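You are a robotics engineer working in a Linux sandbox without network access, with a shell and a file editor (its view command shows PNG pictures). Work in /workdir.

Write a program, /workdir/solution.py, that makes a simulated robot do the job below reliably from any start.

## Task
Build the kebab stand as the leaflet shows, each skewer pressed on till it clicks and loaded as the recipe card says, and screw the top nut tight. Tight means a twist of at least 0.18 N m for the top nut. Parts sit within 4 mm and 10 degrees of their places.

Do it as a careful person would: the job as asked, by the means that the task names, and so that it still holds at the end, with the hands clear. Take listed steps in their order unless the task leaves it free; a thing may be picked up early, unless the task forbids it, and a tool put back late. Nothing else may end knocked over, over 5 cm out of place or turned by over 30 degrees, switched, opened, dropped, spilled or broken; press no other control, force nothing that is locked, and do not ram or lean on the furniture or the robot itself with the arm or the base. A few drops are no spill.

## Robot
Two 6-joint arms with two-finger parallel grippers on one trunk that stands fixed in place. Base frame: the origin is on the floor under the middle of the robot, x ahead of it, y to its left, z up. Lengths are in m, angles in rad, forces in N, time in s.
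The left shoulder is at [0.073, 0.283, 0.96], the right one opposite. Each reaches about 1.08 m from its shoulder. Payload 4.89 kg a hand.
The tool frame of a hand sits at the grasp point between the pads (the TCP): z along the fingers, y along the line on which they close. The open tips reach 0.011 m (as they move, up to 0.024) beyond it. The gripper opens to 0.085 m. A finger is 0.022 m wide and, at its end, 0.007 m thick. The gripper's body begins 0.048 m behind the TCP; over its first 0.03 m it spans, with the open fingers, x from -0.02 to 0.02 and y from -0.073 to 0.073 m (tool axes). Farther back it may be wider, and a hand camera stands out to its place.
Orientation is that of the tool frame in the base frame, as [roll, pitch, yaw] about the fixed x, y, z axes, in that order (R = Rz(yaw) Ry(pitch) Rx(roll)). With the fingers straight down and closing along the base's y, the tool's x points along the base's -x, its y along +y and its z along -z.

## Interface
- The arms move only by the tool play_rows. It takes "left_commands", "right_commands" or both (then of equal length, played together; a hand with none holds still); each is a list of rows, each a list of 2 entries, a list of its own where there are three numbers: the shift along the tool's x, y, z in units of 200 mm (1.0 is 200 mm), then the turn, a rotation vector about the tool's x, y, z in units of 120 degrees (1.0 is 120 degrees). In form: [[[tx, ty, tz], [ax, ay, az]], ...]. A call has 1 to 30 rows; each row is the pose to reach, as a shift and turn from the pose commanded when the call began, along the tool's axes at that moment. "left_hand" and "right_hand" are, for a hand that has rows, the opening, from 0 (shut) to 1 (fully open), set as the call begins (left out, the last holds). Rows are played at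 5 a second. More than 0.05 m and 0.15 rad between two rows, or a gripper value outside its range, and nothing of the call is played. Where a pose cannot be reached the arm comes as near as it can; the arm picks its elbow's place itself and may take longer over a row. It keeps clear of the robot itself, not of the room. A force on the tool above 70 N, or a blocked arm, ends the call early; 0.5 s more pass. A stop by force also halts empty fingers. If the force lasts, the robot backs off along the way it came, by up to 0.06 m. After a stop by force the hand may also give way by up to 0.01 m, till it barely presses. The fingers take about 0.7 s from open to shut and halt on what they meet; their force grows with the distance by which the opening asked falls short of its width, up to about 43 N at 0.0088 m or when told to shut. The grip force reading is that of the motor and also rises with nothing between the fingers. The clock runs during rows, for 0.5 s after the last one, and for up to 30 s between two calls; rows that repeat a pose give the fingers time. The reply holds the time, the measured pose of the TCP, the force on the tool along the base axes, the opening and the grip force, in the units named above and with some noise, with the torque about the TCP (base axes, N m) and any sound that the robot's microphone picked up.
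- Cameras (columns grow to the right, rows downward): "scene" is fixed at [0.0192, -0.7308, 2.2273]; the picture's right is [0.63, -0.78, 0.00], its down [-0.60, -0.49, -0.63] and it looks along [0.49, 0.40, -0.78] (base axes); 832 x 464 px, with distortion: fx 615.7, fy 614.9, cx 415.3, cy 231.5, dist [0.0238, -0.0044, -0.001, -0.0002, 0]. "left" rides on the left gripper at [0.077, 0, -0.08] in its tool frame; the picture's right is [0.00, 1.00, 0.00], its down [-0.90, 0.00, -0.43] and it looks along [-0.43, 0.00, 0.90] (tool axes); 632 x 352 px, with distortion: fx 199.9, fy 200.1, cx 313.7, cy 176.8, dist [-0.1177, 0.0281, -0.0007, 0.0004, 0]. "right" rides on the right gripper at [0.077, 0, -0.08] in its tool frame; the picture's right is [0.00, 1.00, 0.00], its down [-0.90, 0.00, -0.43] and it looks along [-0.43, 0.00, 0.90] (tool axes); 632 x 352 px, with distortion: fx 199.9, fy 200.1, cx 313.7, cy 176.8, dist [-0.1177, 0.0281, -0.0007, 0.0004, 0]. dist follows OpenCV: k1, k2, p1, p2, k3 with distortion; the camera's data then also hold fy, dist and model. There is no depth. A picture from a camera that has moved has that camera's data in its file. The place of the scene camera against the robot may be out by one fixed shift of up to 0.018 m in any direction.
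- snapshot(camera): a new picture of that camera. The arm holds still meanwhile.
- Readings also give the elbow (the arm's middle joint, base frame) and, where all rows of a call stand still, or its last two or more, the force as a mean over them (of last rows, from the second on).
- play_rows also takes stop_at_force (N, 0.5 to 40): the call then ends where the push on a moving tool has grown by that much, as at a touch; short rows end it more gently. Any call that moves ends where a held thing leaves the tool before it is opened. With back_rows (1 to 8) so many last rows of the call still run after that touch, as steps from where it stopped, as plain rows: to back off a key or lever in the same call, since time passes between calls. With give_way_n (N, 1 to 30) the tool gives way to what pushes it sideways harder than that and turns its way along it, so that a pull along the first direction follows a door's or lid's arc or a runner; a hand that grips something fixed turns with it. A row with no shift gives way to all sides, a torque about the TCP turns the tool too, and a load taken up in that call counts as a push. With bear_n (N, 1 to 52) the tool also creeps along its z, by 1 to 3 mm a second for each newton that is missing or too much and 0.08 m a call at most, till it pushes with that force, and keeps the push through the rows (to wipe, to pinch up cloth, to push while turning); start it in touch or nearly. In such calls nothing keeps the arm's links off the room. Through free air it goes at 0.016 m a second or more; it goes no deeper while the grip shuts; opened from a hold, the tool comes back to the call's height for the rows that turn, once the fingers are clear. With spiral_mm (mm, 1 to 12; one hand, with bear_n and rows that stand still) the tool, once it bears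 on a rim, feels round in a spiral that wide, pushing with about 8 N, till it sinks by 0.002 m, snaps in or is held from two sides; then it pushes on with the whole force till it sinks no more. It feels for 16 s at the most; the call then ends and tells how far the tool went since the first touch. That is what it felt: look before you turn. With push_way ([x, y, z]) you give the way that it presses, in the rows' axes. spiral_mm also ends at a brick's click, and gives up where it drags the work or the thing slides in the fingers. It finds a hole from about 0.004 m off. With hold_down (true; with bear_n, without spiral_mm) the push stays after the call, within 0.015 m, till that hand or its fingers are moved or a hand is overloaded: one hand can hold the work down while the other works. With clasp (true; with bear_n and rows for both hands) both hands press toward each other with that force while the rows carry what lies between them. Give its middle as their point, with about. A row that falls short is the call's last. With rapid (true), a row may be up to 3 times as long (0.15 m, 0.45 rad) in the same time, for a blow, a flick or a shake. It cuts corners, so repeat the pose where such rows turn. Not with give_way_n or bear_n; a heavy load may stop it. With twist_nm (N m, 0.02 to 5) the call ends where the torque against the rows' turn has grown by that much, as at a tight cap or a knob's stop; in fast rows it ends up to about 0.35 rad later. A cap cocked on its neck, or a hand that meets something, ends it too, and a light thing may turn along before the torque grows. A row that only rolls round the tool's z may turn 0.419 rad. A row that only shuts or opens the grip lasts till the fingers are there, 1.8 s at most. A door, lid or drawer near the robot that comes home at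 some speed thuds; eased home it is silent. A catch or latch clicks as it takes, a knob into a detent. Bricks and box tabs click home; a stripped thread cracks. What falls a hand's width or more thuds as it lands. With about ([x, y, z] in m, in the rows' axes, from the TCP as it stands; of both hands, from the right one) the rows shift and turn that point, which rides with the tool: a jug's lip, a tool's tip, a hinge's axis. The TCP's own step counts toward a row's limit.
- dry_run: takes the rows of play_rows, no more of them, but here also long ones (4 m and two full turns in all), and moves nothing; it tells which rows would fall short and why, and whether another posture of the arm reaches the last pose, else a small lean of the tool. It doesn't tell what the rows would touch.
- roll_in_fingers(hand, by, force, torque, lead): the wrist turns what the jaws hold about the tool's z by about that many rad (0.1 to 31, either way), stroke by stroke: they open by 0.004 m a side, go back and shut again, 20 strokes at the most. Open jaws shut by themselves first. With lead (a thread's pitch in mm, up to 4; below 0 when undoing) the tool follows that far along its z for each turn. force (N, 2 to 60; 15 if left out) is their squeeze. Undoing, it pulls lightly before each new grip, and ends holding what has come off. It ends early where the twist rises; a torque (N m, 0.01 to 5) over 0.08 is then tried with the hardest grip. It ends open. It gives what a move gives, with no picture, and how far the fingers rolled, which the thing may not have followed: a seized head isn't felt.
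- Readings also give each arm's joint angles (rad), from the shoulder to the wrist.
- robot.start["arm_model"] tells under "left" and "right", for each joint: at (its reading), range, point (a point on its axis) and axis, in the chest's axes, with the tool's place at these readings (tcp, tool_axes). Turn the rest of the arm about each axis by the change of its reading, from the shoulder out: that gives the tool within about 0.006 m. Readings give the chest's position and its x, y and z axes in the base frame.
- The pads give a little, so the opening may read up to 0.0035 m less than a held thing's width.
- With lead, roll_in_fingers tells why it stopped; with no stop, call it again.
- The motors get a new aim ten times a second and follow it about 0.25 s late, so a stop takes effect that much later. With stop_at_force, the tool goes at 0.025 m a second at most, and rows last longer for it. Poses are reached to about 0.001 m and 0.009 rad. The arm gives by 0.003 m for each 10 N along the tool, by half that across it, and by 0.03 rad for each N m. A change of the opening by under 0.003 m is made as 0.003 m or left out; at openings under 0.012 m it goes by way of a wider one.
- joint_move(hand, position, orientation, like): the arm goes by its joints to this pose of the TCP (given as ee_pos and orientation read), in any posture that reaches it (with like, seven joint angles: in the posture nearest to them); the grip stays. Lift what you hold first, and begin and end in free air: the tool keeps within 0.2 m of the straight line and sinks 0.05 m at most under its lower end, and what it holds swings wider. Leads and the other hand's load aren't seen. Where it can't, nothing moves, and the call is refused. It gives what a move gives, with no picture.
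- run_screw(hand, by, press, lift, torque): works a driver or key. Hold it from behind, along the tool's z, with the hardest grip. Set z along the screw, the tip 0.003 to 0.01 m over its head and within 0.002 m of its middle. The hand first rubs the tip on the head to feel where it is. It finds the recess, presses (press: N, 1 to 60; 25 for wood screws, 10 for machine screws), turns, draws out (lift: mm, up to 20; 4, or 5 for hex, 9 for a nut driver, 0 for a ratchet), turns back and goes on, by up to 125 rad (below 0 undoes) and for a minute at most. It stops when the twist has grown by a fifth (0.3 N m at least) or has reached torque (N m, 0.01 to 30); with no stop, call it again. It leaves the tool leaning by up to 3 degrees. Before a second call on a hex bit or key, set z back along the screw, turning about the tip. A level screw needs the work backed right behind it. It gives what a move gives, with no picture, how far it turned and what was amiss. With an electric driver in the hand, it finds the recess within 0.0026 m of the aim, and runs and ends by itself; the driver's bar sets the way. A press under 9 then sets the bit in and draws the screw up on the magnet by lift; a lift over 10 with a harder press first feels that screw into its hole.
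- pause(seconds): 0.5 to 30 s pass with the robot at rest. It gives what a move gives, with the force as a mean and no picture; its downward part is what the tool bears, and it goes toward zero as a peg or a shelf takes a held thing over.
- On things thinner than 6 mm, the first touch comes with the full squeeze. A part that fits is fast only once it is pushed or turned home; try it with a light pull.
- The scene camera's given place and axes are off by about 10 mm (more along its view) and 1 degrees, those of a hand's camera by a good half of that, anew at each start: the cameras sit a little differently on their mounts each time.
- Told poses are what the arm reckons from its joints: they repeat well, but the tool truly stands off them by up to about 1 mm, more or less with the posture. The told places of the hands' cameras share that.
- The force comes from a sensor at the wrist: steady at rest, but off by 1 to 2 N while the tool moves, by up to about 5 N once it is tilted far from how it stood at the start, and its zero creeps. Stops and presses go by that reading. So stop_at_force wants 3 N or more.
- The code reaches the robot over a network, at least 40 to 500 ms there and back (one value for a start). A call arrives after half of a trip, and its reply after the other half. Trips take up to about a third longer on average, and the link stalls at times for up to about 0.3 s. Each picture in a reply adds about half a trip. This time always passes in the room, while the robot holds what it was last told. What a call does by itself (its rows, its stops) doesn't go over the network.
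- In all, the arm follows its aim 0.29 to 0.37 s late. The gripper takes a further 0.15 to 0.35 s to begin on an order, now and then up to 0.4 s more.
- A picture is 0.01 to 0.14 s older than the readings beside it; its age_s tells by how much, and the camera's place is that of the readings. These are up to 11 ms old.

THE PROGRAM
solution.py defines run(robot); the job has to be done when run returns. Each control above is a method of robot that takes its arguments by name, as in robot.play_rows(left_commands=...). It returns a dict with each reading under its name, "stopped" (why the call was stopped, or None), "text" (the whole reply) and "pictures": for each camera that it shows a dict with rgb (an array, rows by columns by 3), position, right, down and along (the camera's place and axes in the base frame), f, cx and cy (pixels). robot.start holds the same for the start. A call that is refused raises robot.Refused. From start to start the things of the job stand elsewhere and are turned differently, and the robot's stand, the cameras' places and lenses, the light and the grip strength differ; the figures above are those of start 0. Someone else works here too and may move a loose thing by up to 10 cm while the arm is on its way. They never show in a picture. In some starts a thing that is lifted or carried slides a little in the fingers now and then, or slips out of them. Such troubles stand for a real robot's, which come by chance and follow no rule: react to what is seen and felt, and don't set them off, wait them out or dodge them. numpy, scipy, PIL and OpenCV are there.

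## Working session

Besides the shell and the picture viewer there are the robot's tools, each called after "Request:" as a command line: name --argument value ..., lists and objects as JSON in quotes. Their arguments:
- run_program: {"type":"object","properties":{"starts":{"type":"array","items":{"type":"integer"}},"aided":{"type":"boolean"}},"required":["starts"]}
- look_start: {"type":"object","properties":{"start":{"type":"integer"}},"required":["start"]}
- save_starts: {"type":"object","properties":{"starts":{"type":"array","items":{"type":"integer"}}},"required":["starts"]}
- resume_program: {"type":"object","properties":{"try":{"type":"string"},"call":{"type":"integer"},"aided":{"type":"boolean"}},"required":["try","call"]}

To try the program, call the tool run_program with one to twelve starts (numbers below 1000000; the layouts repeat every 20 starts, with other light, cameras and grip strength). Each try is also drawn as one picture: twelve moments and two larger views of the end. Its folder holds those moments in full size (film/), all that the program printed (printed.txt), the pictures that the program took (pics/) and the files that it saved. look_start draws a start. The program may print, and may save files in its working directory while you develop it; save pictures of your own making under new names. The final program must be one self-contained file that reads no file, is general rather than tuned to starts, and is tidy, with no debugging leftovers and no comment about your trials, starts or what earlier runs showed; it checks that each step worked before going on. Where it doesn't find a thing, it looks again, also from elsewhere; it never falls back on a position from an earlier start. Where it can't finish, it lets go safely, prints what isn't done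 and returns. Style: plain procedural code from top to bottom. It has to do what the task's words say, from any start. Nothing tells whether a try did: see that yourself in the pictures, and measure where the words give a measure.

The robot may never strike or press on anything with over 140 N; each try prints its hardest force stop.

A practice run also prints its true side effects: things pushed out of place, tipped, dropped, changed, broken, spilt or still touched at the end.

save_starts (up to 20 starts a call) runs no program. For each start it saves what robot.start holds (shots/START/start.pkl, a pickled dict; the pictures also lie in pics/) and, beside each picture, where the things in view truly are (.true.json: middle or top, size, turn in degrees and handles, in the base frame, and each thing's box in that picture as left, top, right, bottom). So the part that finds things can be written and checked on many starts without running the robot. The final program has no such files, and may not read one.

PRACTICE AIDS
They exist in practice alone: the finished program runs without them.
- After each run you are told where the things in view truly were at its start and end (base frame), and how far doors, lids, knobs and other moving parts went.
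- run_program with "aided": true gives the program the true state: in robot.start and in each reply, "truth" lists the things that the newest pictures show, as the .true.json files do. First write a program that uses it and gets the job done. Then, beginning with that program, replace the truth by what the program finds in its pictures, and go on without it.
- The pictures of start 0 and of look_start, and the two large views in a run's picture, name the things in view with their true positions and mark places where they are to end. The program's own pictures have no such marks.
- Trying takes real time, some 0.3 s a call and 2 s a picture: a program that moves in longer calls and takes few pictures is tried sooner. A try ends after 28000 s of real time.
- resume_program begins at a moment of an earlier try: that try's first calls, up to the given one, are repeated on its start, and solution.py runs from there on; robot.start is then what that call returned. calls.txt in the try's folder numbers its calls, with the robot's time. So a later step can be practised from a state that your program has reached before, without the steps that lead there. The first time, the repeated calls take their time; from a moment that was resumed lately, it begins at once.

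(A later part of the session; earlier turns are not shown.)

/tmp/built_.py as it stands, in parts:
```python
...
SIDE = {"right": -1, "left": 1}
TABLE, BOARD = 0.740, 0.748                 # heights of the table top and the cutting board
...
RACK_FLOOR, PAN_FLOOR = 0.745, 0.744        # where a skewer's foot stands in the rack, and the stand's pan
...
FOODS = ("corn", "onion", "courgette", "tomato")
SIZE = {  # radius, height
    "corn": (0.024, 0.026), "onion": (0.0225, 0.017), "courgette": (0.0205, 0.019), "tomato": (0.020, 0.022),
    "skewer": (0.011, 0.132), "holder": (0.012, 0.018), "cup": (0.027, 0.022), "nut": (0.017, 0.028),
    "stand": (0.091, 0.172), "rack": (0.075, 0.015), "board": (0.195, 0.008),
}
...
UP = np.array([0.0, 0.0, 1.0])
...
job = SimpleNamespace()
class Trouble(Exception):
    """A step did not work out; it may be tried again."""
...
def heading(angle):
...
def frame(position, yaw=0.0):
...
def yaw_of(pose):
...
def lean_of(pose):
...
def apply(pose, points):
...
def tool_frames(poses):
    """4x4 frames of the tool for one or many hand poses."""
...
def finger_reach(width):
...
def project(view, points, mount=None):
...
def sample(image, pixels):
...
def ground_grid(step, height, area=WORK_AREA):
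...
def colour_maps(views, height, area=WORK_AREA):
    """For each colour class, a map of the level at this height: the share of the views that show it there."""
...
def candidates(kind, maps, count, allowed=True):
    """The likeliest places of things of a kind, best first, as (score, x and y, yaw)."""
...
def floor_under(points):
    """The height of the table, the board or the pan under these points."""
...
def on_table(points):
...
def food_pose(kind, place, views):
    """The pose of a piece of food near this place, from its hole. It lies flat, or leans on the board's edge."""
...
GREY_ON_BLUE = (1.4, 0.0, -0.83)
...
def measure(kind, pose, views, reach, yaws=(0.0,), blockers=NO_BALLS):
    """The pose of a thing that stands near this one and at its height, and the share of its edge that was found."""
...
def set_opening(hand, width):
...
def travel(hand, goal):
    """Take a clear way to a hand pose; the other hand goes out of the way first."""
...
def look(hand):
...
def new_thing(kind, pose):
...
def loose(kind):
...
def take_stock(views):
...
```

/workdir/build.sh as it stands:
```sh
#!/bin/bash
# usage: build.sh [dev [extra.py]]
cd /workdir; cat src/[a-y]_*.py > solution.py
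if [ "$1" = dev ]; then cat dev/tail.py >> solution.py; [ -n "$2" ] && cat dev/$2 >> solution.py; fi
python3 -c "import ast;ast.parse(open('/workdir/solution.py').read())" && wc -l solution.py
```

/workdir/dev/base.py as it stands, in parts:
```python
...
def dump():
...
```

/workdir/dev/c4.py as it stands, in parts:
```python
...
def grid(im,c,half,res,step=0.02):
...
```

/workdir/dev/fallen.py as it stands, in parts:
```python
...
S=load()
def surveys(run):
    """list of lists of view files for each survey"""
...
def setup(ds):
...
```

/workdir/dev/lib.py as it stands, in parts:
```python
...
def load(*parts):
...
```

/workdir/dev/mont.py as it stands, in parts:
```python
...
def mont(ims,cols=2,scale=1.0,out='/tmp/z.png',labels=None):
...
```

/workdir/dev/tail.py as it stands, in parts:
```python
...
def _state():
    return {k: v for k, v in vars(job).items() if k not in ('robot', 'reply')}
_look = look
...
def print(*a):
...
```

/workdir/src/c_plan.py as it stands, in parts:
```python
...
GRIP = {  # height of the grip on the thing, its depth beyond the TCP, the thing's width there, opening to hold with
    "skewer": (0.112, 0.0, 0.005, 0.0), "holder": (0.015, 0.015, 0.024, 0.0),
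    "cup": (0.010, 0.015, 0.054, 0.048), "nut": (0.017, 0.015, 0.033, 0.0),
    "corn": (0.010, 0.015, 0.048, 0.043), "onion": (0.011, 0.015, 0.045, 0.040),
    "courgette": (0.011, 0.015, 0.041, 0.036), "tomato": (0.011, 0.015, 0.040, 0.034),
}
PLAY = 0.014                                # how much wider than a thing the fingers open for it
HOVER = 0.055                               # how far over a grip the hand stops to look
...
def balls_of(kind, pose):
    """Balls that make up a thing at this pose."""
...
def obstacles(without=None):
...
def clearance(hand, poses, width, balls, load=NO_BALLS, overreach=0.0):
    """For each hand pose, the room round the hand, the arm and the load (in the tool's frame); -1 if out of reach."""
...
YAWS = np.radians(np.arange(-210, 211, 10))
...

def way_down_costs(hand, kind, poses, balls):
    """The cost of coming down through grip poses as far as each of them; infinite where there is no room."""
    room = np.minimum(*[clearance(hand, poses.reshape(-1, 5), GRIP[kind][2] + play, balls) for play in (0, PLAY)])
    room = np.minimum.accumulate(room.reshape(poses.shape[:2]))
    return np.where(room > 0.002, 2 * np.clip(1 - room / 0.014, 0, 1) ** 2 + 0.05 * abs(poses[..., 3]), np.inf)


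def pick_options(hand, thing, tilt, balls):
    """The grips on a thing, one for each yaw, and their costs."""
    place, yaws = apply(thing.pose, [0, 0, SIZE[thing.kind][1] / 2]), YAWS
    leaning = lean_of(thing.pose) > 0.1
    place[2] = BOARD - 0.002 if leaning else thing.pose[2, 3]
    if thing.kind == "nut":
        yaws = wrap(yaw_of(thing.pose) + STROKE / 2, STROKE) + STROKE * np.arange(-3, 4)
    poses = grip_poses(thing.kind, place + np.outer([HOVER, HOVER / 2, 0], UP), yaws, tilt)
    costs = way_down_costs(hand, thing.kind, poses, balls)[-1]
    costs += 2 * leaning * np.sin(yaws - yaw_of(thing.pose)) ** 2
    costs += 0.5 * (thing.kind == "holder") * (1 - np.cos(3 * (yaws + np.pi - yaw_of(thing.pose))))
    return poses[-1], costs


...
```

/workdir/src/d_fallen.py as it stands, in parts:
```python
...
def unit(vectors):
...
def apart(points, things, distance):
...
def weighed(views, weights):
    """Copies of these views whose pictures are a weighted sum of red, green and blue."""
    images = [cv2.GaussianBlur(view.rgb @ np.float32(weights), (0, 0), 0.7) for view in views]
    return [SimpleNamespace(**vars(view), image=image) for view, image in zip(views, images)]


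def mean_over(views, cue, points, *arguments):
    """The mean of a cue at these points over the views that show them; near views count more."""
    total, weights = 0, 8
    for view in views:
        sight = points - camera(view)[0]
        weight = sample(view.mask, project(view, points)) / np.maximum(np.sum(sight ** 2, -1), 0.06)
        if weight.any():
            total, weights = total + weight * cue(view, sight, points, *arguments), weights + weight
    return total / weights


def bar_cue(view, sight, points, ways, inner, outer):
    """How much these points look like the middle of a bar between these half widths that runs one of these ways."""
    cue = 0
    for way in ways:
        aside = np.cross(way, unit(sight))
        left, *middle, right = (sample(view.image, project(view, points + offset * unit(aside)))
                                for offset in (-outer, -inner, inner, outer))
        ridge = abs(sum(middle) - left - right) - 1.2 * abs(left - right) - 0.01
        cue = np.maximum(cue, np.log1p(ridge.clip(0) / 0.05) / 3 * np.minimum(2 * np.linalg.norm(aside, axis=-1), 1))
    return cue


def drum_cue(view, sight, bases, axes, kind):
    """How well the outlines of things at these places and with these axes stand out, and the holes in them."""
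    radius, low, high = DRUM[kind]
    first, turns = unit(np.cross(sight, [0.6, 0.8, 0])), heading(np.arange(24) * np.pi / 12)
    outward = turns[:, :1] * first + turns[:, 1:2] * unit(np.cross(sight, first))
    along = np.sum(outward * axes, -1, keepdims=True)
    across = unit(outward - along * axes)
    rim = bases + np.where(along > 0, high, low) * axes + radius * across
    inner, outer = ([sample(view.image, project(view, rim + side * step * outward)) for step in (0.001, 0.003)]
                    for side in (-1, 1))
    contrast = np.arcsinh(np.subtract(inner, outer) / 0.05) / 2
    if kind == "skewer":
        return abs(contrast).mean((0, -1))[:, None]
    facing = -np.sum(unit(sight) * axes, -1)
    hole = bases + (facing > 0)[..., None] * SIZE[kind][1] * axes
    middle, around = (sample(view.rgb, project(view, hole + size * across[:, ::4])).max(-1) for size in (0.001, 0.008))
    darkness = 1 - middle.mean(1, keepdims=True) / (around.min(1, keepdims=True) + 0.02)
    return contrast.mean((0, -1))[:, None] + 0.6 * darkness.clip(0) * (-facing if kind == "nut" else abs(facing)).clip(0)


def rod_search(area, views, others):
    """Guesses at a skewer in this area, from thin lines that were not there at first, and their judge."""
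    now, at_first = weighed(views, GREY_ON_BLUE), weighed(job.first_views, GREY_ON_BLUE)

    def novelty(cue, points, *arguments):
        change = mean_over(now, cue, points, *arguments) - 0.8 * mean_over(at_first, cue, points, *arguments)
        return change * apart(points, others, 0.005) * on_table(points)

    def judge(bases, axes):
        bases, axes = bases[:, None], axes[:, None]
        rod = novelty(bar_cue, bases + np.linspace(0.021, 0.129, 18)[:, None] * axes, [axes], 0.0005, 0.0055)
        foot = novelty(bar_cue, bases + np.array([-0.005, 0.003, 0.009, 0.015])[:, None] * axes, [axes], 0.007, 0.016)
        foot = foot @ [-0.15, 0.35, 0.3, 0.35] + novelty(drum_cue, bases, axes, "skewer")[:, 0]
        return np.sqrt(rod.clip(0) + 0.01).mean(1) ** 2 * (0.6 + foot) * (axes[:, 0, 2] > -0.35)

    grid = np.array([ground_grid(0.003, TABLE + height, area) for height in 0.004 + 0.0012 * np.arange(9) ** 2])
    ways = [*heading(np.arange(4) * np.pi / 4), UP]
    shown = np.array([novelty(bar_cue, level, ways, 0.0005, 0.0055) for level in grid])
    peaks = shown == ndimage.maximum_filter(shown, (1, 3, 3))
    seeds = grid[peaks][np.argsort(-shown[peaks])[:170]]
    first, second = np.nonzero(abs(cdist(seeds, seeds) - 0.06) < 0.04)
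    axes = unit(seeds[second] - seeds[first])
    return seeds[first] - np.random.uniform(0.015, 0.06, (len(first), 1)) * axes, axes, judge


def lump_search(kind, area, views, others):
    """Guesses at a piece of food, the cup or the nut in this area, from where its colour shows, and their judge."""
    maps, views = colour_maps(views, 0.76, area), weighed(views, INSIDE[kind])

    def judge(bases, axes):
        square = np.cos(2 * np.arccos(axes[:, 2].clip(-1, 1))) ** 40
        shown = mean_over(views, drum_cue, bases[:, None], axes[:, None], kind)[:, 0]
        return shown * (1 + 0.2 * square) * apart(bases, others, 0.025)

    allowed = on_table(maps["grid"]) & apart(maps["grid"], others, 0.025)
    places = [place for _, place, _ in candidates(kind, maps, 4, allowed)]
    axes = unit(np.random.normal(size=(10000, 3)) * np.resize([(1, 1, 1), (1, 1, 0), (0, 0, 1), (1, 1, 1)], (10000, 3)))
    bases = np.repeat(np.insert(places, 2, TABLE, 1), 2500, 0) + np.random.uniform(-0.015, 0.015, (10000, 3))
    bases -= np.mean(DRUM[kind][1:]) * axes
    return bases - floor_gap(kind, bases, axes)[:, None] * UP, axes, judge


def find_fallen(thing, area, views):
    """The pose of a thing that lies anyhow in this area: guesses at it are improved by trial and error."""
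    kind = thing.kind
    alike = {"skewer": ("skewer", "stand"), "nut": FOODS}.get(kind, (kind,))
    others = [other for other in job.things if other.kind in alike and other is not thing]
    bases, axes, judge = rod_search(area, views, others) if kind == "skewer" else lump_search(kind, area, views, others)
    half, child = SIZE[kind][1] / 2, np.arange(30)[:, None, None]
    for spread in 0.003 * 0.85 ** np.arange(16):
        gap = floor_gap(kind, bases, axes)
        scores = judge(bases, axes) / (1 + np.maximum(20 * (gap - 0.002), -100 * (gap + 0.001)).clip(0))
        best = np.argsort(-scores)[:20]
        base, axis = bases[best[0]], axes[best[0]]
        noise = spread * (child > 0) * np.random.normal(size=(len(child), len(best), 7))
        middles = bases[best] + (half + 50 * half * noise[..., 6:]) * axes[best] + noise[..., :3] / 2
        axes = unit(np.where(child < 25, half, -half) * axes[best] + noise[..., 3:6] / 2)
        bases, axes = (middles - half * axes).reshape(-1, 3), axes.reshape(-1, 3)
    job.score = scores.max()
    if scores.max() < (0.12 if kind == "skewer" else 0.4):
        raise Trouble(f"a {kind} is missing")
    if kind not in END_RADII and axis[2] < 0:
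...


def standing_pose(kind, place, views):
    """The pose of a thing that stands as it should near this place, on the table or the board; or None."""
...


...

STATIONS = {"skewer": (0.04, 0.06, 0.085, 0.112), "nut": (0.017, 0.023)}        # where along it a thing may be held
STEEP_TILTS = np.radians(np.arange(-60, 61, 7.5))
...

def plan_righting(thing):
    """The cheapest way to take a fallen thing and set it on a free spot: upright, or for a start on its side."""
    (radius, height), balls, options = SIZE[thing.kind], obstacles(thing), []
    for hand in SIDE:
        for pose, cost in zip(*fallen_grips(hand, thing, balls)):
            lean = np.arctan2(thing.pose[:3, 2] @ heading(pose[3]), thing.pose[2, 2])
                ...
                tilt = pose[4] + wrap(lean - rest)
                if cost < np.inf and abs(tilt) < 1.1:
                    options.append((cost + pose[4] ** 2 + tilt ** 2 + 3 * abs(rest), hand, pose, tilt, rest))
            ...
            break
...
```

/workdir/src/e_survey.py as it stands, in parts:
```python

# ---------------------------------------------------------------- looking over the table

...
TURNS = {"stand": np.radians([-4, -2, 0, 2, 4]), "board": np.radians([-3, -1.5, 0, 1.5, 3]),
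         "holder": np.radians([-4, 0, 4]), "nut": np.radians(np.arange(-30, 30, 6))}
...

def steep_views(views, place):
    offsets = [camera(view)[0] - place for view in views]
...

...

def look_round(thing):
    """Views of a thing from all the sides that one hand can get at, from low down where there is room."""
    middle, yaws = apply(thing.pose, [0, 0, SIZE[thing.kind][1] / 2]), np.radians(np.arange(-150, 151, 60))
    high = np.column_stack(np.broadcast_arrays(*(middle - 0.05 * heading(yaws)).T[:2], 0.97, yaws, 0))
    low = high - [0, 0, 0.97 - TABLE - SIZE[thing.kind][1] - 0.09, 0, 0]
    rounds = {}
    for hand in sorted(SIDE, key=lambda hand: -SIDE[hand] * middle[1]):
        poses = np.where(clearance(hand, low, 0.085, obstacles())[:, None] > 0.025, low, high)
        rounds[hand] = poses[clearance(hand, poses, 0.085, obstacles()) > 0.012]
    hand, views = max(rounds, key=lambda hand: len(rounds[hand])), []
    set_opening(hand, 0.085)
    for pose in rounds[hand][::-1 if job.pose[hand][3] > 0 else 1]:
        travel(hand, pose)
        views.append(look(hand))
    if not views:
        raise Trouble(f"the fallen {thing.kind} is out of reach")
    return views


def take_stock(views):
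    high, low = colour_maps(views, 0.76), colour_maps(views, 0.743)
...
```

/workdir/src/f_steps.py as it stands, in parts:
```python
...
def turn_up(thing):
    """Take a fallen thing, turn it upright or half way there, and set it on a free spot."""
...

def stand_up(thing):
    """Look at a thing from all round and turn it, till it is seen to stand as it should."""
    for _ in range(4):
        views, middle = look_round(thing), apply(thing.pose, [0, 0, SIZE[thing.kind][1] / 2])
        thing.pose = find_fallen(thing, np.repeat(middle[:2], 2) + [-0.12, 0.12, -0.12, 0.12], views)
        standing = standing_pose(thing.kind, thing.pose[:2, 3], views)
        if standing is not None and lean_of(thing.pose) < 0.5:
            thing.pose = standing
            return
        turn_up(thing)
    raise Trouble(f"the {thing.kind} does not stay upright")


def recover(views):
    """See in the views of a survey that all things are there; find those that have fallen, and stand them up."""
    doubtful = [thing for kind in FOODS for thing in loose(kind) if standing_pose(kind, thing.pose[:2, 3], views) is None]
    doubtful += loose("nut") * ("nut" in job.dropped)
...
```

```bash
cd /workdir; python3 - <<'E'
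def sub(path, a, b, n=1):
    s=open(path).read(); assert s.count(a)>=1, (path,a); open(path,'w').write(s.replace(a,b) if n==0 else s.replace(a,b,n))
def cut(path, a, b, new):
    s=open(path).read(); i=s.index(a); j=s.index(b,i) if b else len(s); open(path,'w').write(s[:i]+new+s[j:])
sub('src/c_plan.py','def way_down_costs(hand, kind, poses, balls):','def way_down_costs(hand, kind, poses, balls, least=0.002):')
sub('src/c_plan.py','np.where(room > 0.002, 2 * np.clip(1 - room / 0.014, 0, 1) ** 2','np.where(room > least, 2 * np.maximum(1 - room / 0.014, 0) ** 2')
f='src/d_fallen.py'
cut(f,'def bar_cue','def drum_cue','''def bar_cue(view, sight, points, ways, inner, outer):
    """How much these points look like the middle of a bar between these half widths that runs one of these ways."""
    cue, pixels = 0, project(view, points)
    for way in ways:
        aside = np.cross(way, unit(sight))
        step = (project(view, points + outer * unit(aside)) - pixels) / outer
        left, *middle, right = (sample(view.image, pixels + offset * step) for offset in (-outer, -inner, inner, outer))
        ridge = abs(sum(middle) - left - right) - 1.2 * abs(left - right) - 0.01
        cue = np.maximum(cue, np.log1p(ridge.clip(0) / 0.05) / 3 * np.minimum(2 * np.linalg.norm(aside, axis=-1), 1))
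    return cue


''')
sub(f,'''        weight = sample(view.mask, project(view, points)) / np.maximum(np.sum(sight ** 2, -1), 0.06)
''','''        distance = np.linalg.norm(sight, axis=-1)
        weight = sample(view.mask, project(view, points)) * (distance < 0.6) / np.maximum(distance, 0.25) ** 2
''')
cut(f,'    grid = np.array([ground_grid(0.003','def lump_search','''    grid = np.array([ground_grid(0.003, TABLE + height, area) for height in 0.004 + 0.0012 * np.arange(9) ** 2])
    ways, strips = [*heading(np.arange(4) * np.pi / 4), UP], np.array_split(grid, grid.shape[2] // 30, 2)
    shown = np.concatenate([novelty(bar_cue, strip, ways, 0.0005, 0.0055) for strip in strips], 2)
    peaks = shown == ndimage.maximum_filter(shown, (1, 3, 3))
    seeds = grid[peaks][np.argsort(-shown[peaks])[:2000]]
    first, second = np.nonzero(abs(cdist(seeds[:170], seeds[:170]) - 0.06) < 0.04)
    axes = unit(seeds[second] - seeds[first])
    bases = seeds[first] - np.random.uniform(0.015, 0.06, (len(first), 1)) * axes
    feet = np.insert(seeds[:, :2], 2, floor_under(seeds), 1)
    return np.concatenate([bases, feet]), np.concatenate([axes, np.tile(UP, (len(feet), 1))]), judge


''')
cut(f,'    allowed = on_table(maps["grid"]) & apart','    bases -= np.mean','''    found = candidates(kind, maps, 4, on_table(maps["grid"]) & apart(maps["grid"], others, 0.025))
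    places = [place for score, place, _ in found if score >= 0.3 * found[0][0]]
    axes = unit(np.random.normal(size=(2500, 4, 3)) * [(1, 1, 1), (1, 1, 1), (1, 1, 0), (0, 0, 1)]).reshape(-1, 3)
    bases = np.random.permutation(np.resize(np.insert(places, 2, TABLE, 1), axes.shape))
    bases += np.random.uniform(-0.015, 0.015, axes.shape)
''')
sub(f,'''    alike = {"skewer": ("skewer", "stand"), "nut": FOODS}.get(kind, (kind,))
''','''    alike = ("skewer", "stand") if kind == "skewer" else FOODS
''')
cut(f,'STATIONS =','def plan_righting','''STATIONS = {"skewer": np.arange(0.03, 0.12, 0.01), "nut": (0.017, 0.023)}       # where along it a thing may be held
STEEP_TILTS = np.radians(np.arange(-60, 61, 7.5))


def fallen_grips(hand, thing, station, balls):
    """Hand poses that have this place on a fallen thing's axis between the fingers' ends, and their costs."""
    kind, point, width = thing.kind, apply(thing.pose, station * UP), GRIP[thing.kind][2]
    yaws = YAWS[::3] if abs(thing.pose[2, 2]) > 0.99 else yaw_of(thing.pose) + np.pi * np.arange(-1, 2)
    poses = np.array([(*point, yaw, tilt) for yaw in yaws for tilt in STEEP_TILTS])
    overlap = 0.011 * abs(np.sin(poses[:, 4])) + (finger_reach(width) - 0.015) * np.cos(poses[:, 4])
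    lift = np.maximum(floor_under(point) + 0.002 + overlap - point[2], overlap - 0.009).clip(0)
    poses[:, :3] += np.outer(lift, UP) - 0.015 * tool_frames(poses)[:, :3, 2]
    way = poses + np.outer([HOVER, HOVER / 2, 0], [0, 0, 1, 0, 0])[:, None]
    costs = 3 * way_down_costs(hand, kind, way, balls, least=-0.002)[-1] + 300 * (0.009 - overlap + lift) + 3 * station
    sound = (overlap - lift > 0.004) & (clearance(hand, poses, width + PLAY, balls_of(kind, thing.pose)) > 0.002)
    return poses[sound & (costs < np.inf)], costs[sound & (costs < np.inf)]


''')
sub(f,'''    for hand in SIDE:
        for pose, cost in zip(*fallen_grips(hand, thing, balls)):''','''    for hand, station in itertools.product(SIDE, STATIONS.get(thing.kind, [GRIP[thing.kind][0] + 0.006])):
        for pose, cost in zip(*fallen_grips(hand, thing, station, balls)):''')
sub(f,'if cost < np.inf and abs(tilt) < 1.1:','if abs(tilt) < 1.1:')
cut('src/e_survey.py','def look_round','def take_stock','''def look_round(thing):
    """Views of a thing from all round, from as low and as near as the hand on its side can get."""
    middle, views = middle_of(thing), []
    hand = "left" if middle[1] > 0 else "right"
    inward = unit((job.shoulder[hand] - middle) * [1, 1, 0])
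    spots = [(*middle[:2], TABLE + SIZE[thing.kind][1] + 0.09)]
    spots += [(*(middle + pull * inward)[:2], 0.97) for pull in (0, 0.05, 0.1, 0.15, 0.2)]
    set_opening(hand, 0.085)
    for yaw in np.radians(np.arange(150, -151, -60)) * (1 if job.pose[hand][3] > 0 else -1):
        poses = np.array([(*(spot - 0.05 * heading(yaw)), yaw, 0) for spot in spots])
        for pose in poses[clearance(hand, poses, 0.085, obstacles()) > 0.02][:1]:
            travel(hand, pose)
            views.append(look(hand))
    if len(views) < 3:
        raise Trouble(f"the fallen {thing.kind} is out of reach")
    return views


''')
sub('src/e_survey.py','def steep_views','''def middle_of(thing):
    return apply(thing.pose, SIZE[thing.kind][1] / 2 * UP)


def steep_views''')
cut('src/f_steps.py','def stand_up','def recover','''def stand_up(thing):
    """Look at a thing from all round and turn it, till it is seen to stand as it should."""
    for _ in range(4):
        views = look_round(thing)
        if thing.kind == "nut" or not seen_standing(thing, views):
            thing.pose = find_fallen(thing, np.repeat(middle_of(thing)[:2], 2) + [-0.1, 0.1, -0.1, 0.1], views)
        if seen_standing(thing, views):
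            return
        turn_up(thing)
    raise Trouble(f"the {thing.kind} does not stay upright")


''')
cut(f,'def standing_pose','# ------','''def seen_standing(thing, views):
    """Whether a thing stands as it should on the table or the board, about where it is thought to; notes where."""
    kind, place = thing.kind, thing.pose[:2, 3]
    if lean_of(thing.pose) > 0.5 or floor_under(place) == PAN_FLOOR:
        return False
    pose = food_pose(kind, place, views) if kind in FOODS else frame([*place, floor_under(place)])
    pose, share = measure(kind, pose, steep_views(views, pose[:3, 3]), 0.008, TURNS.get(kind, (0.0,)))
    if share > 0.65:
        thing.pose = pose
    return share > 0.65


''')
sub('src/f_steps.py','if standing_pose(kind, thing.pose[:2, 3], views) is None]','if not seen_standing(thing, views)]')
sub('src/c_plan.py','apply(thing.pose, [0, 0, SIZE[thing.kind][1] / 2]), YAWS','middle_of(thing), YAWS')
E
./build.sh dev x3.py; cd dev; OMP_NUM_THREADS=1 timeout 550 python3 f1.py 034_start1013:2 037_start1009:1 037_start1038:2 037_start1038:1; python3 zoom.py 037_start1038,143,223,0.94,-0.52,0.78,0.11
```

```text
1940 solution.pybash: 11740 Killed                     OMP_NUM_THREADS=1 timeout 550 python3 f1.py 034_start1013:2 037_start1009:1 037_start1038:2 037_start1038:1
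```

View /tmp/z.png

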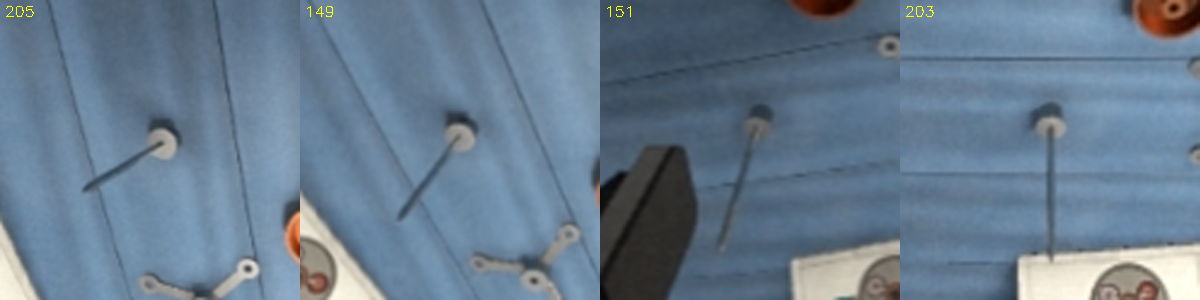

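```bash
cd /workdir; df -h . | tail -1; du -sh runs/037*; sed -i "s/if k not in ('robot', 'reply')}/if k not in ('robot', 'reply', 'first_views')}/" dev/tail.py
python3 - <<'E'
import glob,pickle
for f in glob.glob('/workdir/runs/037*/[vs]*.pk'):
    d=pickle.load(open(f,'rb')); d.get('job',d).pop('first_views',None); pickle.dump(d,open(f,'wb'))
E
du -sh runs/037* runs; df -h . | tail -1; cd dev; OMP_NUM_THREADS=1 timeout 500 python3 f1.py 034_start1013:2 037_start1009:1 037_start1038:2 037_start1038:1
```

```text
/dev/vda        252G   36G   46G  45% /
5.2G	runs/037_start1001
3.3G	runs/037_start1004
3.8G	runs/037_start1009
5.9G	runs/037_start1015
5.4G	runs/037_start1022
3.3G	runs/037_start1038
125M	runs/037_start1001
89M	runs/037_start1004
95M	runs/037_start1009
142M	runs/037_start1015
131M	runs/037_start1022
90M	runs/037_start1038
7.6G	runs
/dev/vda        252G   10G   72G  13% /
034_start1013 skewer 0.23 [ 0.8679 -0.1757  0.8072] 26.447723949879354 33.688719272613525
    namespace(cost=np.float64(0.9347424062358882), hand='right', grip=array([ 0.8552, -0.1844,  0.8009,  0.5963,  0.2618]), yaw=np.float64(0.5235987755982988), tilt=np.float64(0.7233992503831039), goal=namespace(place=array([ 0.82, -0.6 ]), seat=np.float64(0.74))) 0.3374464511871338
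034_start1013 nut 0.48 [ 0.928  -0.5455  0.759 ] 90.03543712549929 3.684955596923828
    namespace(cost=np.float64(4.8584150532677315), hand='right', grip=array([ 0.929 , -0.5458,  0.7741, -0.2773,  0.1309]), yaw=np.float64(-0.17453292519943295), tilt=np.float64(0.13151818841697974), goal=namespace(place=array([ 0.7662, -0.0376]), seat=np.float64(0.757))) 0.4087698459625244
037_start1009 skewer 0.49 [ 0.7717 -0.2043  0.7615] 83.35086295257955 35.65874528884888
no hand can get at the fallen skewer
037_start1009 nut 0.45 [ 0.9159 -0.5805  0.759 ] 89.8263143971723 2.002840280532837
    namespace(cost=np.float64(1.8262360625126055), hand='right', grip=array([ 0.916 , -0.597 ,  0.7754,  1.5728,  0.5236]), yaw=np.float64(2.0943951023931953), tilt=np.float64(-1.0441661655639431), goal=namespace(place=array([0.7 , 0.06]), seat=np.float64(0.748))) 0.7507774829864502
a skewer is missing 0.08615444004919776
037_start1038 nut 0.55 [ 0.7283 -0.591   0.7592] 90.85521593157875 3.8057267665863037
    namespace(cost=np.float64(1.5486643919665448), hand='right', grip=array([ 0.7336, -0.6035,  0.7741, -1.1706, -0.7854]), yaw=np.float64(-1.0471975511965976), tilt=np.float64(0.800324497219008), goal=namespace(place=array([0.72, 0.06]), seat=np.float64(0.748))) 1.2978241443634033
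037_start1038 skewer 0.17 [ 0.7955 -0.1343  0.8107] 0.7893624870631084 35.17735242843628
    namespace(cost=np.float64(0.2906570364149574), hand='right', grip=array([ 0.7937, -0.1344,  0.8408,  0.    ,  0.1309]), yaw=np.float64(0.0), tilt=np.float64(0.14219278197157306), goal=namespace(place=array([ 0.94, -0.52]), seat=np.float64(0.74))) 2.810570240020752
037_start1038 nut 0.49 [ 0.7269 -0.5918  0.7594] 90.28453979392197 2.06368088722229
    namespace(cost=np.float64(1.5023972227330897), hand='right', grip=array([ 0.7336, -0.6036,  0.7744, -1.0489, -0.7854]), yaw=np.float64(-1.0471975511965976), tilt=np.float64(0.7903643196543326), goal=namespace(place=array([0.72, 0.06]), seat=np.float64(0.748))) 1.1325862407684326
```

```bash
cd /workdir; python3 - <<'E'
def sub(path, a, b, n=1):
    s=open(path).read(); assert s.count(a)>=1, (path,a); open(path,'w').write(s.replace(a,b) if n==0 else s.replace(a,b,n))
def cut(path, a, b, new):
    s=open(path).read(); i=s.index(a); j=s.index(b,i) if b else len(s); open(path,'w').write(s[:i]+new+s[j:])
f='src/d_fallen.py'
cut(f,'def fallen_grips','def plan_righting','''def fallen_grips(hand, thing, station, balls):
    """Hand poses that have this place on a fallen thing's axis between the fingers' ends, and their costs."""
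    kind, point, width = thing.kind, apply(thing.pose, station * UP), GRIP[thing.kind][2]
    yaws = YAWS[::3] if abs(thing.pose[2, 2]) > 0.99 else yaw_of(thing.pose) + np.pi * np.arange(-1, 2)
    overlaps = np.minimum([0.005, 0.009], point[2] - floor_under(point) - 0.0015)    # of the fingers, below that place
    overlaps, yaws, tilts = np.array(list(itertools.product(overlaps, yaws, STEEP_TILTS))).T
    poses = np.column_stack(np.broadcast_arrays(*point, yaws, tilts))
    poses[:, :3] -= finger_reach(width) * tool_frames(poses)[:, :3, 2] - np.outer(0.011 * abs(np.sin(tilts)), UP)
    poses[:, :3] += overlaps[:, None] / np.cos(tilts)[:, None] * tool_frames(poses)[:, :3, 2]
    way = poses + np.outer([HOVER, HOVER / 2, 0], [0, 0, 1, 0, 0])[:, None]
    costs = 3 * way_down_costs(hand, kind, way, balls, least=-0.002)[-1] + 300 * (0.009 - overlaps) + 3 * station
    sound = (overlaps > 0.004) & (clearance(hand, poses, width + PLAY, balls_of(kind, thing.pose)) > 0.002)
    return poses[sound & (costs < np.inf)], costs[sound & (costs < np.inf)]


''')
E
cd dev; cat > f7.py <<'E'
from fallen import *
sv=surveys('034_start1013'); views,truth=setup(sv[2]); S.take_stock(views)
nut=S.loose('nut')[0]; print(nut.pose[:3,3])
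others=[t for t in S.job.things if t.kind in S.FOODS]
maps=S.colour_maps(views,0.76); print(S.candidates('nut',maps,4,S.on_table(maps['grid'])&S.apart(maps['grid'],others,0.025)))
b,a,judge=S.lump_search('nut',S.WORK_AREA,views,others)
print(judge(nut.pose[None,:3,3],S.UP[None]))
sc=judge(b,a); 
for name,m in (('up',a[:,2]>0.999),('down',a[:,2]<-0.999),('side',abs(a[:,2])<1e-6)): print(name,np.sort(sc[m])[-5:],b[m][sc[m].argmax()])
E
python3 f7.py
```

```text
[ 0.9365 -0.5486  0.74  ]
[(np.float32(0.7110834), array([ 0.934, -0.55 ]), np.float64(0.0)), (np.float32(0.25283307), array([ 0.8  , -0.124]), np.float64(0.0)), (np.float32(0.243007), array([0.67, 0.48]), np.float64(0.0)), (np.float32(0.2252877), array([ 0.726, -0.686]), np.float64(0.0))]
[0.454]
up [0.4328 0.4394 0.4444 0.4488 0.4556] [ 0.9347 -0.549   0.74  ]
down [0.3466 0.3478 0.3537 0.354  0.354 ] [ 0.9425 -0.548   0.768 ]
side [0.4076 0.4089 0.4115 0.414  0.4174] [ 0.9216 -0.568   0.757 ]
```

```bash
cd /workdir/dev; cat >> fallen.py <<'E'
def rings(run):
    out=[];last=False
    for f in sorted(glob.glob('/workdir/runs/%s/v*.pk'%run)):
        d=pickle.load(open(f,'rb'))
        if d['ctx']!='look_round': last=None; continue
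        key=np.round(d['job']['things'][-1].pose,4).tolist()
        if last!=key: out.append([])
        last=key; out[-1].append(d)
    return out
E
cat > f8.py <<'E'
from fallen import *
import sys
ims=[];lab=[]
for run in sys.argv[1:]:
  for ds in rings(run):
    views,truth=setup(ds); th=S.job.things[-1]
    if th.kind!='nut': continue
    mid=S.middle_of(th); area=np.repeat(mid[:2],2)+[-.1,.1,-.1,.1]
    b,a,judge=S.lump_search('nut',area,views,[t for t in S.job.things if t.kind in S.FOODS]); sc=judge(b,a)
    p=S.find_fallen(th,area,views)
    flat=S.frame([*mid[:2],S.floor_under(mid)])
    print(run,ds[-1]['n'],'lean %.0f %.2f'%(np.degrees(S.lean_of(p)),S.job.score),[round(float(sc[m].max()),2) for m in (a[:,2]>0.999,a[:,2]<-0.999,abs(a[:,2])<1e-6)],'share %.2f'%S.measure('nut',flat,S.steep_views(views,flat[:3,3]),0.008,S.TURNS['nut'])[1])
    for v in views[:4]:
        c=S.project(v,mid[None])[0]; ims.append(cv2.resize(cv2.getRectSubPix((v.rgb.clip(0,1)**0.7*255).astype(np.uint8),(70,70),(float(c[0]),float(c[1]))),(150,150),interpolation=cv2.INTER_CUBIC)); lab.append(ds[-1]['n'])
mont(ims,8,1.0,labels=lab)
E
python3 f8.py 037_start1001 037_start1022
```

```text
037_start1001 212 lean 180 1.02 [0.34, 1.01, 0.33] share 0.45
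037_start1001 238 lean 90 0.85 [0.38, 0.46, 0.76] share 0.44
037_start1001 262 lean 0 0.86 [0.84, 0.48, 0.67] share 1.00
037_start1001 375 lean 0 0.83 [0.82, 0.47, 0.65] share 1.00
037_start1022 239 lean 0 0.98 [0.94, 0.55, 0.77] share 0.91
037_start1022 268 lean 0 0.87 [0.86, 0.51, 0.65] share 0.96
037_start1022 330 lean 0 0.71 [0.7, 0.47, 0.61] share 0.92
```

View /tmp/z.png

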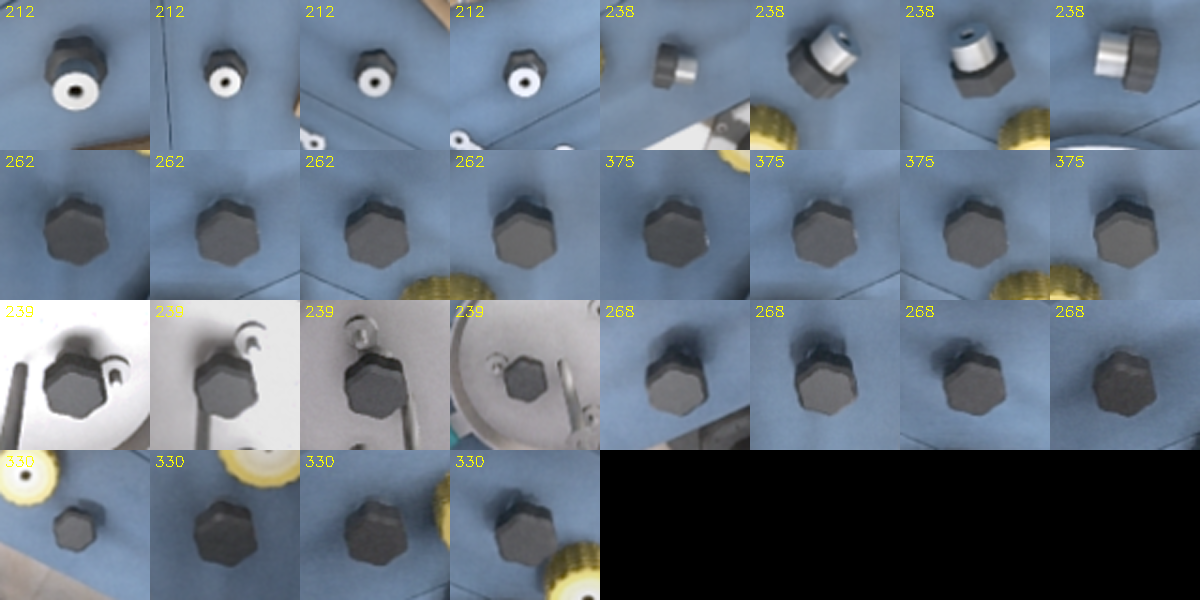

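```bash
cd /workdir; python3 - <<'E'
def sub(path, a, b, n=1):
    s=open(path).read(); assert s.count(a)>=1, (path,a); open(path,'w').write(s.replace(a,b) if n==0 else s.replace(a,b,n))
sub('src/f_steps.py','if thing.kind == "nut" or not seen_standing','if not seen_standing')
sub('src/d_fallen.py','share > 0.65','share > 0.7',0)
E
cd dev; cat > f9.py <<'E'
from fallen import *
import sys
k=float(sys.argv[1])
def weighed(views, weights):
    if weights is S.GREY_ON_BLUE: W=np.float32([weights,np.array([0.3,0.35,0.35])*k]).T
    images=[cv2.GaussianBlur(v.rgb@W,(0,0),0.7) for v in views]
    return [S.SimpleNamespace(**vars(v),image=im[...,0].copy(),both=im) for v,im in zip(views,images)]
def bar_cue(view, sight, points, ways, inner, outer):
    cue, pixels = 0, S.project(view, points)
    for way in ways:
        aside = np.cross(way, S.unit(sight))
        step = (S.project(view, points + outer * S.unit(aside)) - pixels) / outer
        left, *middle, right = (S.sample(view.both, pixels + offset * step) for offset in (-outer, -inner, inner, outer))
        ridge = (abs(sum(middle) - left - right) - 1.2 * abs(left - right)).max(-1) - 0.01
        cue = np.maximum(cue, np.log1p(ridge.clip(0) / 0.05) / 3 * np.minimum(2 * np.linalg.norm(aside, axis=-1), 1))
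    return cue
S.weighed=weighed; S.bar_cue=bar_cue
cases='037_start1038:2 037_start1038:1 034_start1013:2 037_start1004:1 037_start1022:1 035_start1001:1 035_start1009:1 035_start1015:1 035_start1022:1 035_start1027:1 035_start1038:1 036_start1001:1 036_start1004:1 036_start1009:1 036_start1013:1 036_start1015:1 036_start1022:1 036_start1027:1 036_start1038:1'.split()
for c in cases:
    run,i=c.split(':'); sv=surveys(run)
    if len(sv)<=int(i): continue
    first=setup(sv[0])[0]; views,truth=setup(sv[int(i)]); S.job.first_views=first; S.take_stock(views)
    if sum(t.kind=='skewer' for t in S.job.things)==3: continue
    out=c
    for rep in range(2):
        th=S.new_thing('skewer',None)
        try: th.pose=S.find_fallen(th,S.WORK_AREA,views)
        except S.Trouble: out+=' none %.2f'%S.job.score; break
        out+=' | %.2f %s %3.0f'%(S.job.score,S.middle_of(th).round(3),np.degrees(S.lean_of(th.pose)))
        break
    print(out,flush=True)
E
(OMP_NUM_THREADS=1 python3 f9.py 0 > /tmp/r0.txt 2>&1 &); OMP_NUM_THREADS=1 python3 f9.py 0.8 > /tmp/r1.txt 2>&1; sleep 30; paste /tmp/r0.txt <(cut -d' ' -f2- /tmp/r1.txt)
```

```text
Still running in the background as job /tmp/bash_jobs.1000/f6e257a96bcd (pid 11834).
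```

```bash
paste /tmp/r0.txt <(cut -d' ' -f2- /tmp/r1.txt)
```

```text
037_start1038:2 none 0.09	| 0.30 [ 0.94  -0.52   0.805]   2
037_start1038:1 | 0.17 [ 0.795 -0.134  0.811]   1	| 0.21 [ 0.795 -0.134  0.809]   1
034_start1013:2 | 0.23 [ 0.868 -0.176  0.807]  26	| 0.31 [ 0.868 -0.176  0.807]  27
037_start1004:1 | 0.25 [ 0.666 -0.042  0.761]  84	| 0.31 [ 0.666 -0.043  0.761]  84
037_start1022:1 | 0.33 [ 0.748 -0.325  0.808]   1	| 0.41 [ 0.749 -0.326  0.807]   0
035_start1015:1 | 0.17 [ 0.932 -0.127  0.812]   1	| 0.24 [ 0.932 -0.127  0.809]   1
035_start1027:1 | 0.23 [ 0.756 -0.243  0.809]   0	| 0.26 [ 0.756 -0.243  0.812]   0
036_start1001:1 | 0.34 [ 0.739 -0.227  0.761]  87	| 0.41 [ 0.749 -0.214  0.76 ]  88
036_start1004:1 | 0.15 [0.689 0.009 0.809]   1	| 0.17 [0.689 0.009 0.81 ]   1
036_start1009:1 | 0.32 [ 0.618 -0.688  0.8  ]  41	| 0.39 [ 0.618 -0.688  0.8  ]  40
036_start1015:1 | 0.19 [ 0.725 -0.376  0.82 ]   1	| 0.28 [ 0.726 -0.378  0.817]   1
036_start1022:1 | 0.36 [ 0.708 -0.256  0.756]  87	| 0.69 [ 0.708 -0.256  0.756]  87
036_start1027:1 | 0.25 [ 0.688 -0.308  0.808]  17	| 0.46 [ 0.685 -0.352  0.755]  88
036_start1038:1 | 0.16 [ 0.72  -0.382  0.758]  85	| 0.29 [ 0.717 -0.382  0.764]  78
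```

```bash
cd /workdir; python3 - <<'E'
def sub(path, a, b, n=1):
    s=open(path).read(); assert s.count(a)>=1, (path,a); open(path,'w').write(s.replace(a,b) if n==0 else s.replace(a,b,n))
f='src/d_fallen.py'
sub(f,'''    """Copies of these views whose pictures are a weighted sum of red, green and blue."""
    images = [cv2.GaussianBlur(view.rgb @ np.float32(weights), (0, 0), 0.7) for view in views]''','''    """Copies of these views whose pictures are one or more weighted sums of red, green and blue."""
    images = [cv2.GaussianBlur(view.rgb @ np.float32(weights).T, (0, 0), 0.7) for view in views]''')
sub(f,'''ridge = abs(sum(middle) - left - right) - 1.2 * abs(left - right) - 0.01''','''ridge = (abs(sum(middle) - left - right) - 1.2 * abs(left - right)).max(-1) - 0.01''')
sub(f,'''return abs(contrast).mean((0, -1))[:, None]''','''return abs(contrast).max(-1).mean((0, -1))[:, None]''')
sub(f,'''    now, at_first = weighed(views, GREY_ON_BLUE), weighed(job.first_views, GREY_ON_BLUE)
''','''    now, at_first = (weighed(some, [GREY_ON_BLUE, (0.24, 0.28, 0.28)]) for some in (views, job.first_views))
''')
sub(f,'(0.12 if kind','(0.14 if kind')
E
sed -i 's/^_run = _test(.*/_run = _test(["skewer", "corn", "nut", "skewer", "tomato", "onion"])/' dev/x3.py; ./build.sh dev x3.py; cd dev; OMP_NUM_THREADS=1 timeout 500 python3 f1.py 037_start1009:1 036_start1004:1 | cut -c1-250
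```

```text
1941 solution.py
037_start1009 skewer 0.60 [ 0.7719 -0.2044  0.7614] 83.53021127649222 45.608879804611206
    namespace(cost=np.float64(8.193050270057968), hand='right', grip=array([ 0.7774, -0.18  ,  0.778 ,  1.3509,  0.6545]), yaw=np.float64(1.5707963267948966), tilt=np.float64(-0.8033787421634112), goal=namespace(place=array([ 0.88, -0.26]), seat=np.f
037_start1009 nut 0.45 [ 0.9161 -0.5805  0.759 ] 90.38784284539076 1.9968290328979492
    namespace(cost=np.float64(1.8573852086273952), hand='right', grip=array([ 0.9162, -0.5958,  0.7753,  1.578 ,  0.5236]), yaw=np.float64(2.0943951023931953), tilt=np.float64(-1.05396668582897), goal=namespace(place=array([0.7 , 0.06]), seat=np.floa
036_start1004 skewer 0.18 [0.689  0.0086 0.8095] 0.9948589804969713 43.86381220817566
    namespace(cost=np.float64(0.2735173835998725), hand='left', grip=array([0.687 , 0.0088, 0.8396, 0.    , 0.1309]), yaw=np.float64(0.0), tilt=np.float64(0.12799474105161548), goal=namespace(place=array([0.92, 0.08]), seat=np.float64(0.74))) 8.88364
036_start1004 nut 0.54 [ 0.6796 -0.3811  0.7531] 0.39713256477003506 4.069941997528076
    namespace(cost=np.float64(0.051023779755711735), hand='right', grip=array([ 0.6795, -0.3811,  0.77  ,  0.    ,  0.    ]), yaw=np.float64(0.0), tilt=np.float64(-0.004876449088397017), goal=namespace(place=array([ 0.6 , -0.08]), seat=np.float64(0.7
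```

```bash
cd /workdir; sed -i 's/if kind == "skewer" else 0.4):/if kind == "skewer" else 0.3):/' src/d_fallen.py; ./build.sh dev x3.py
```

```text
1941 solution.py
```

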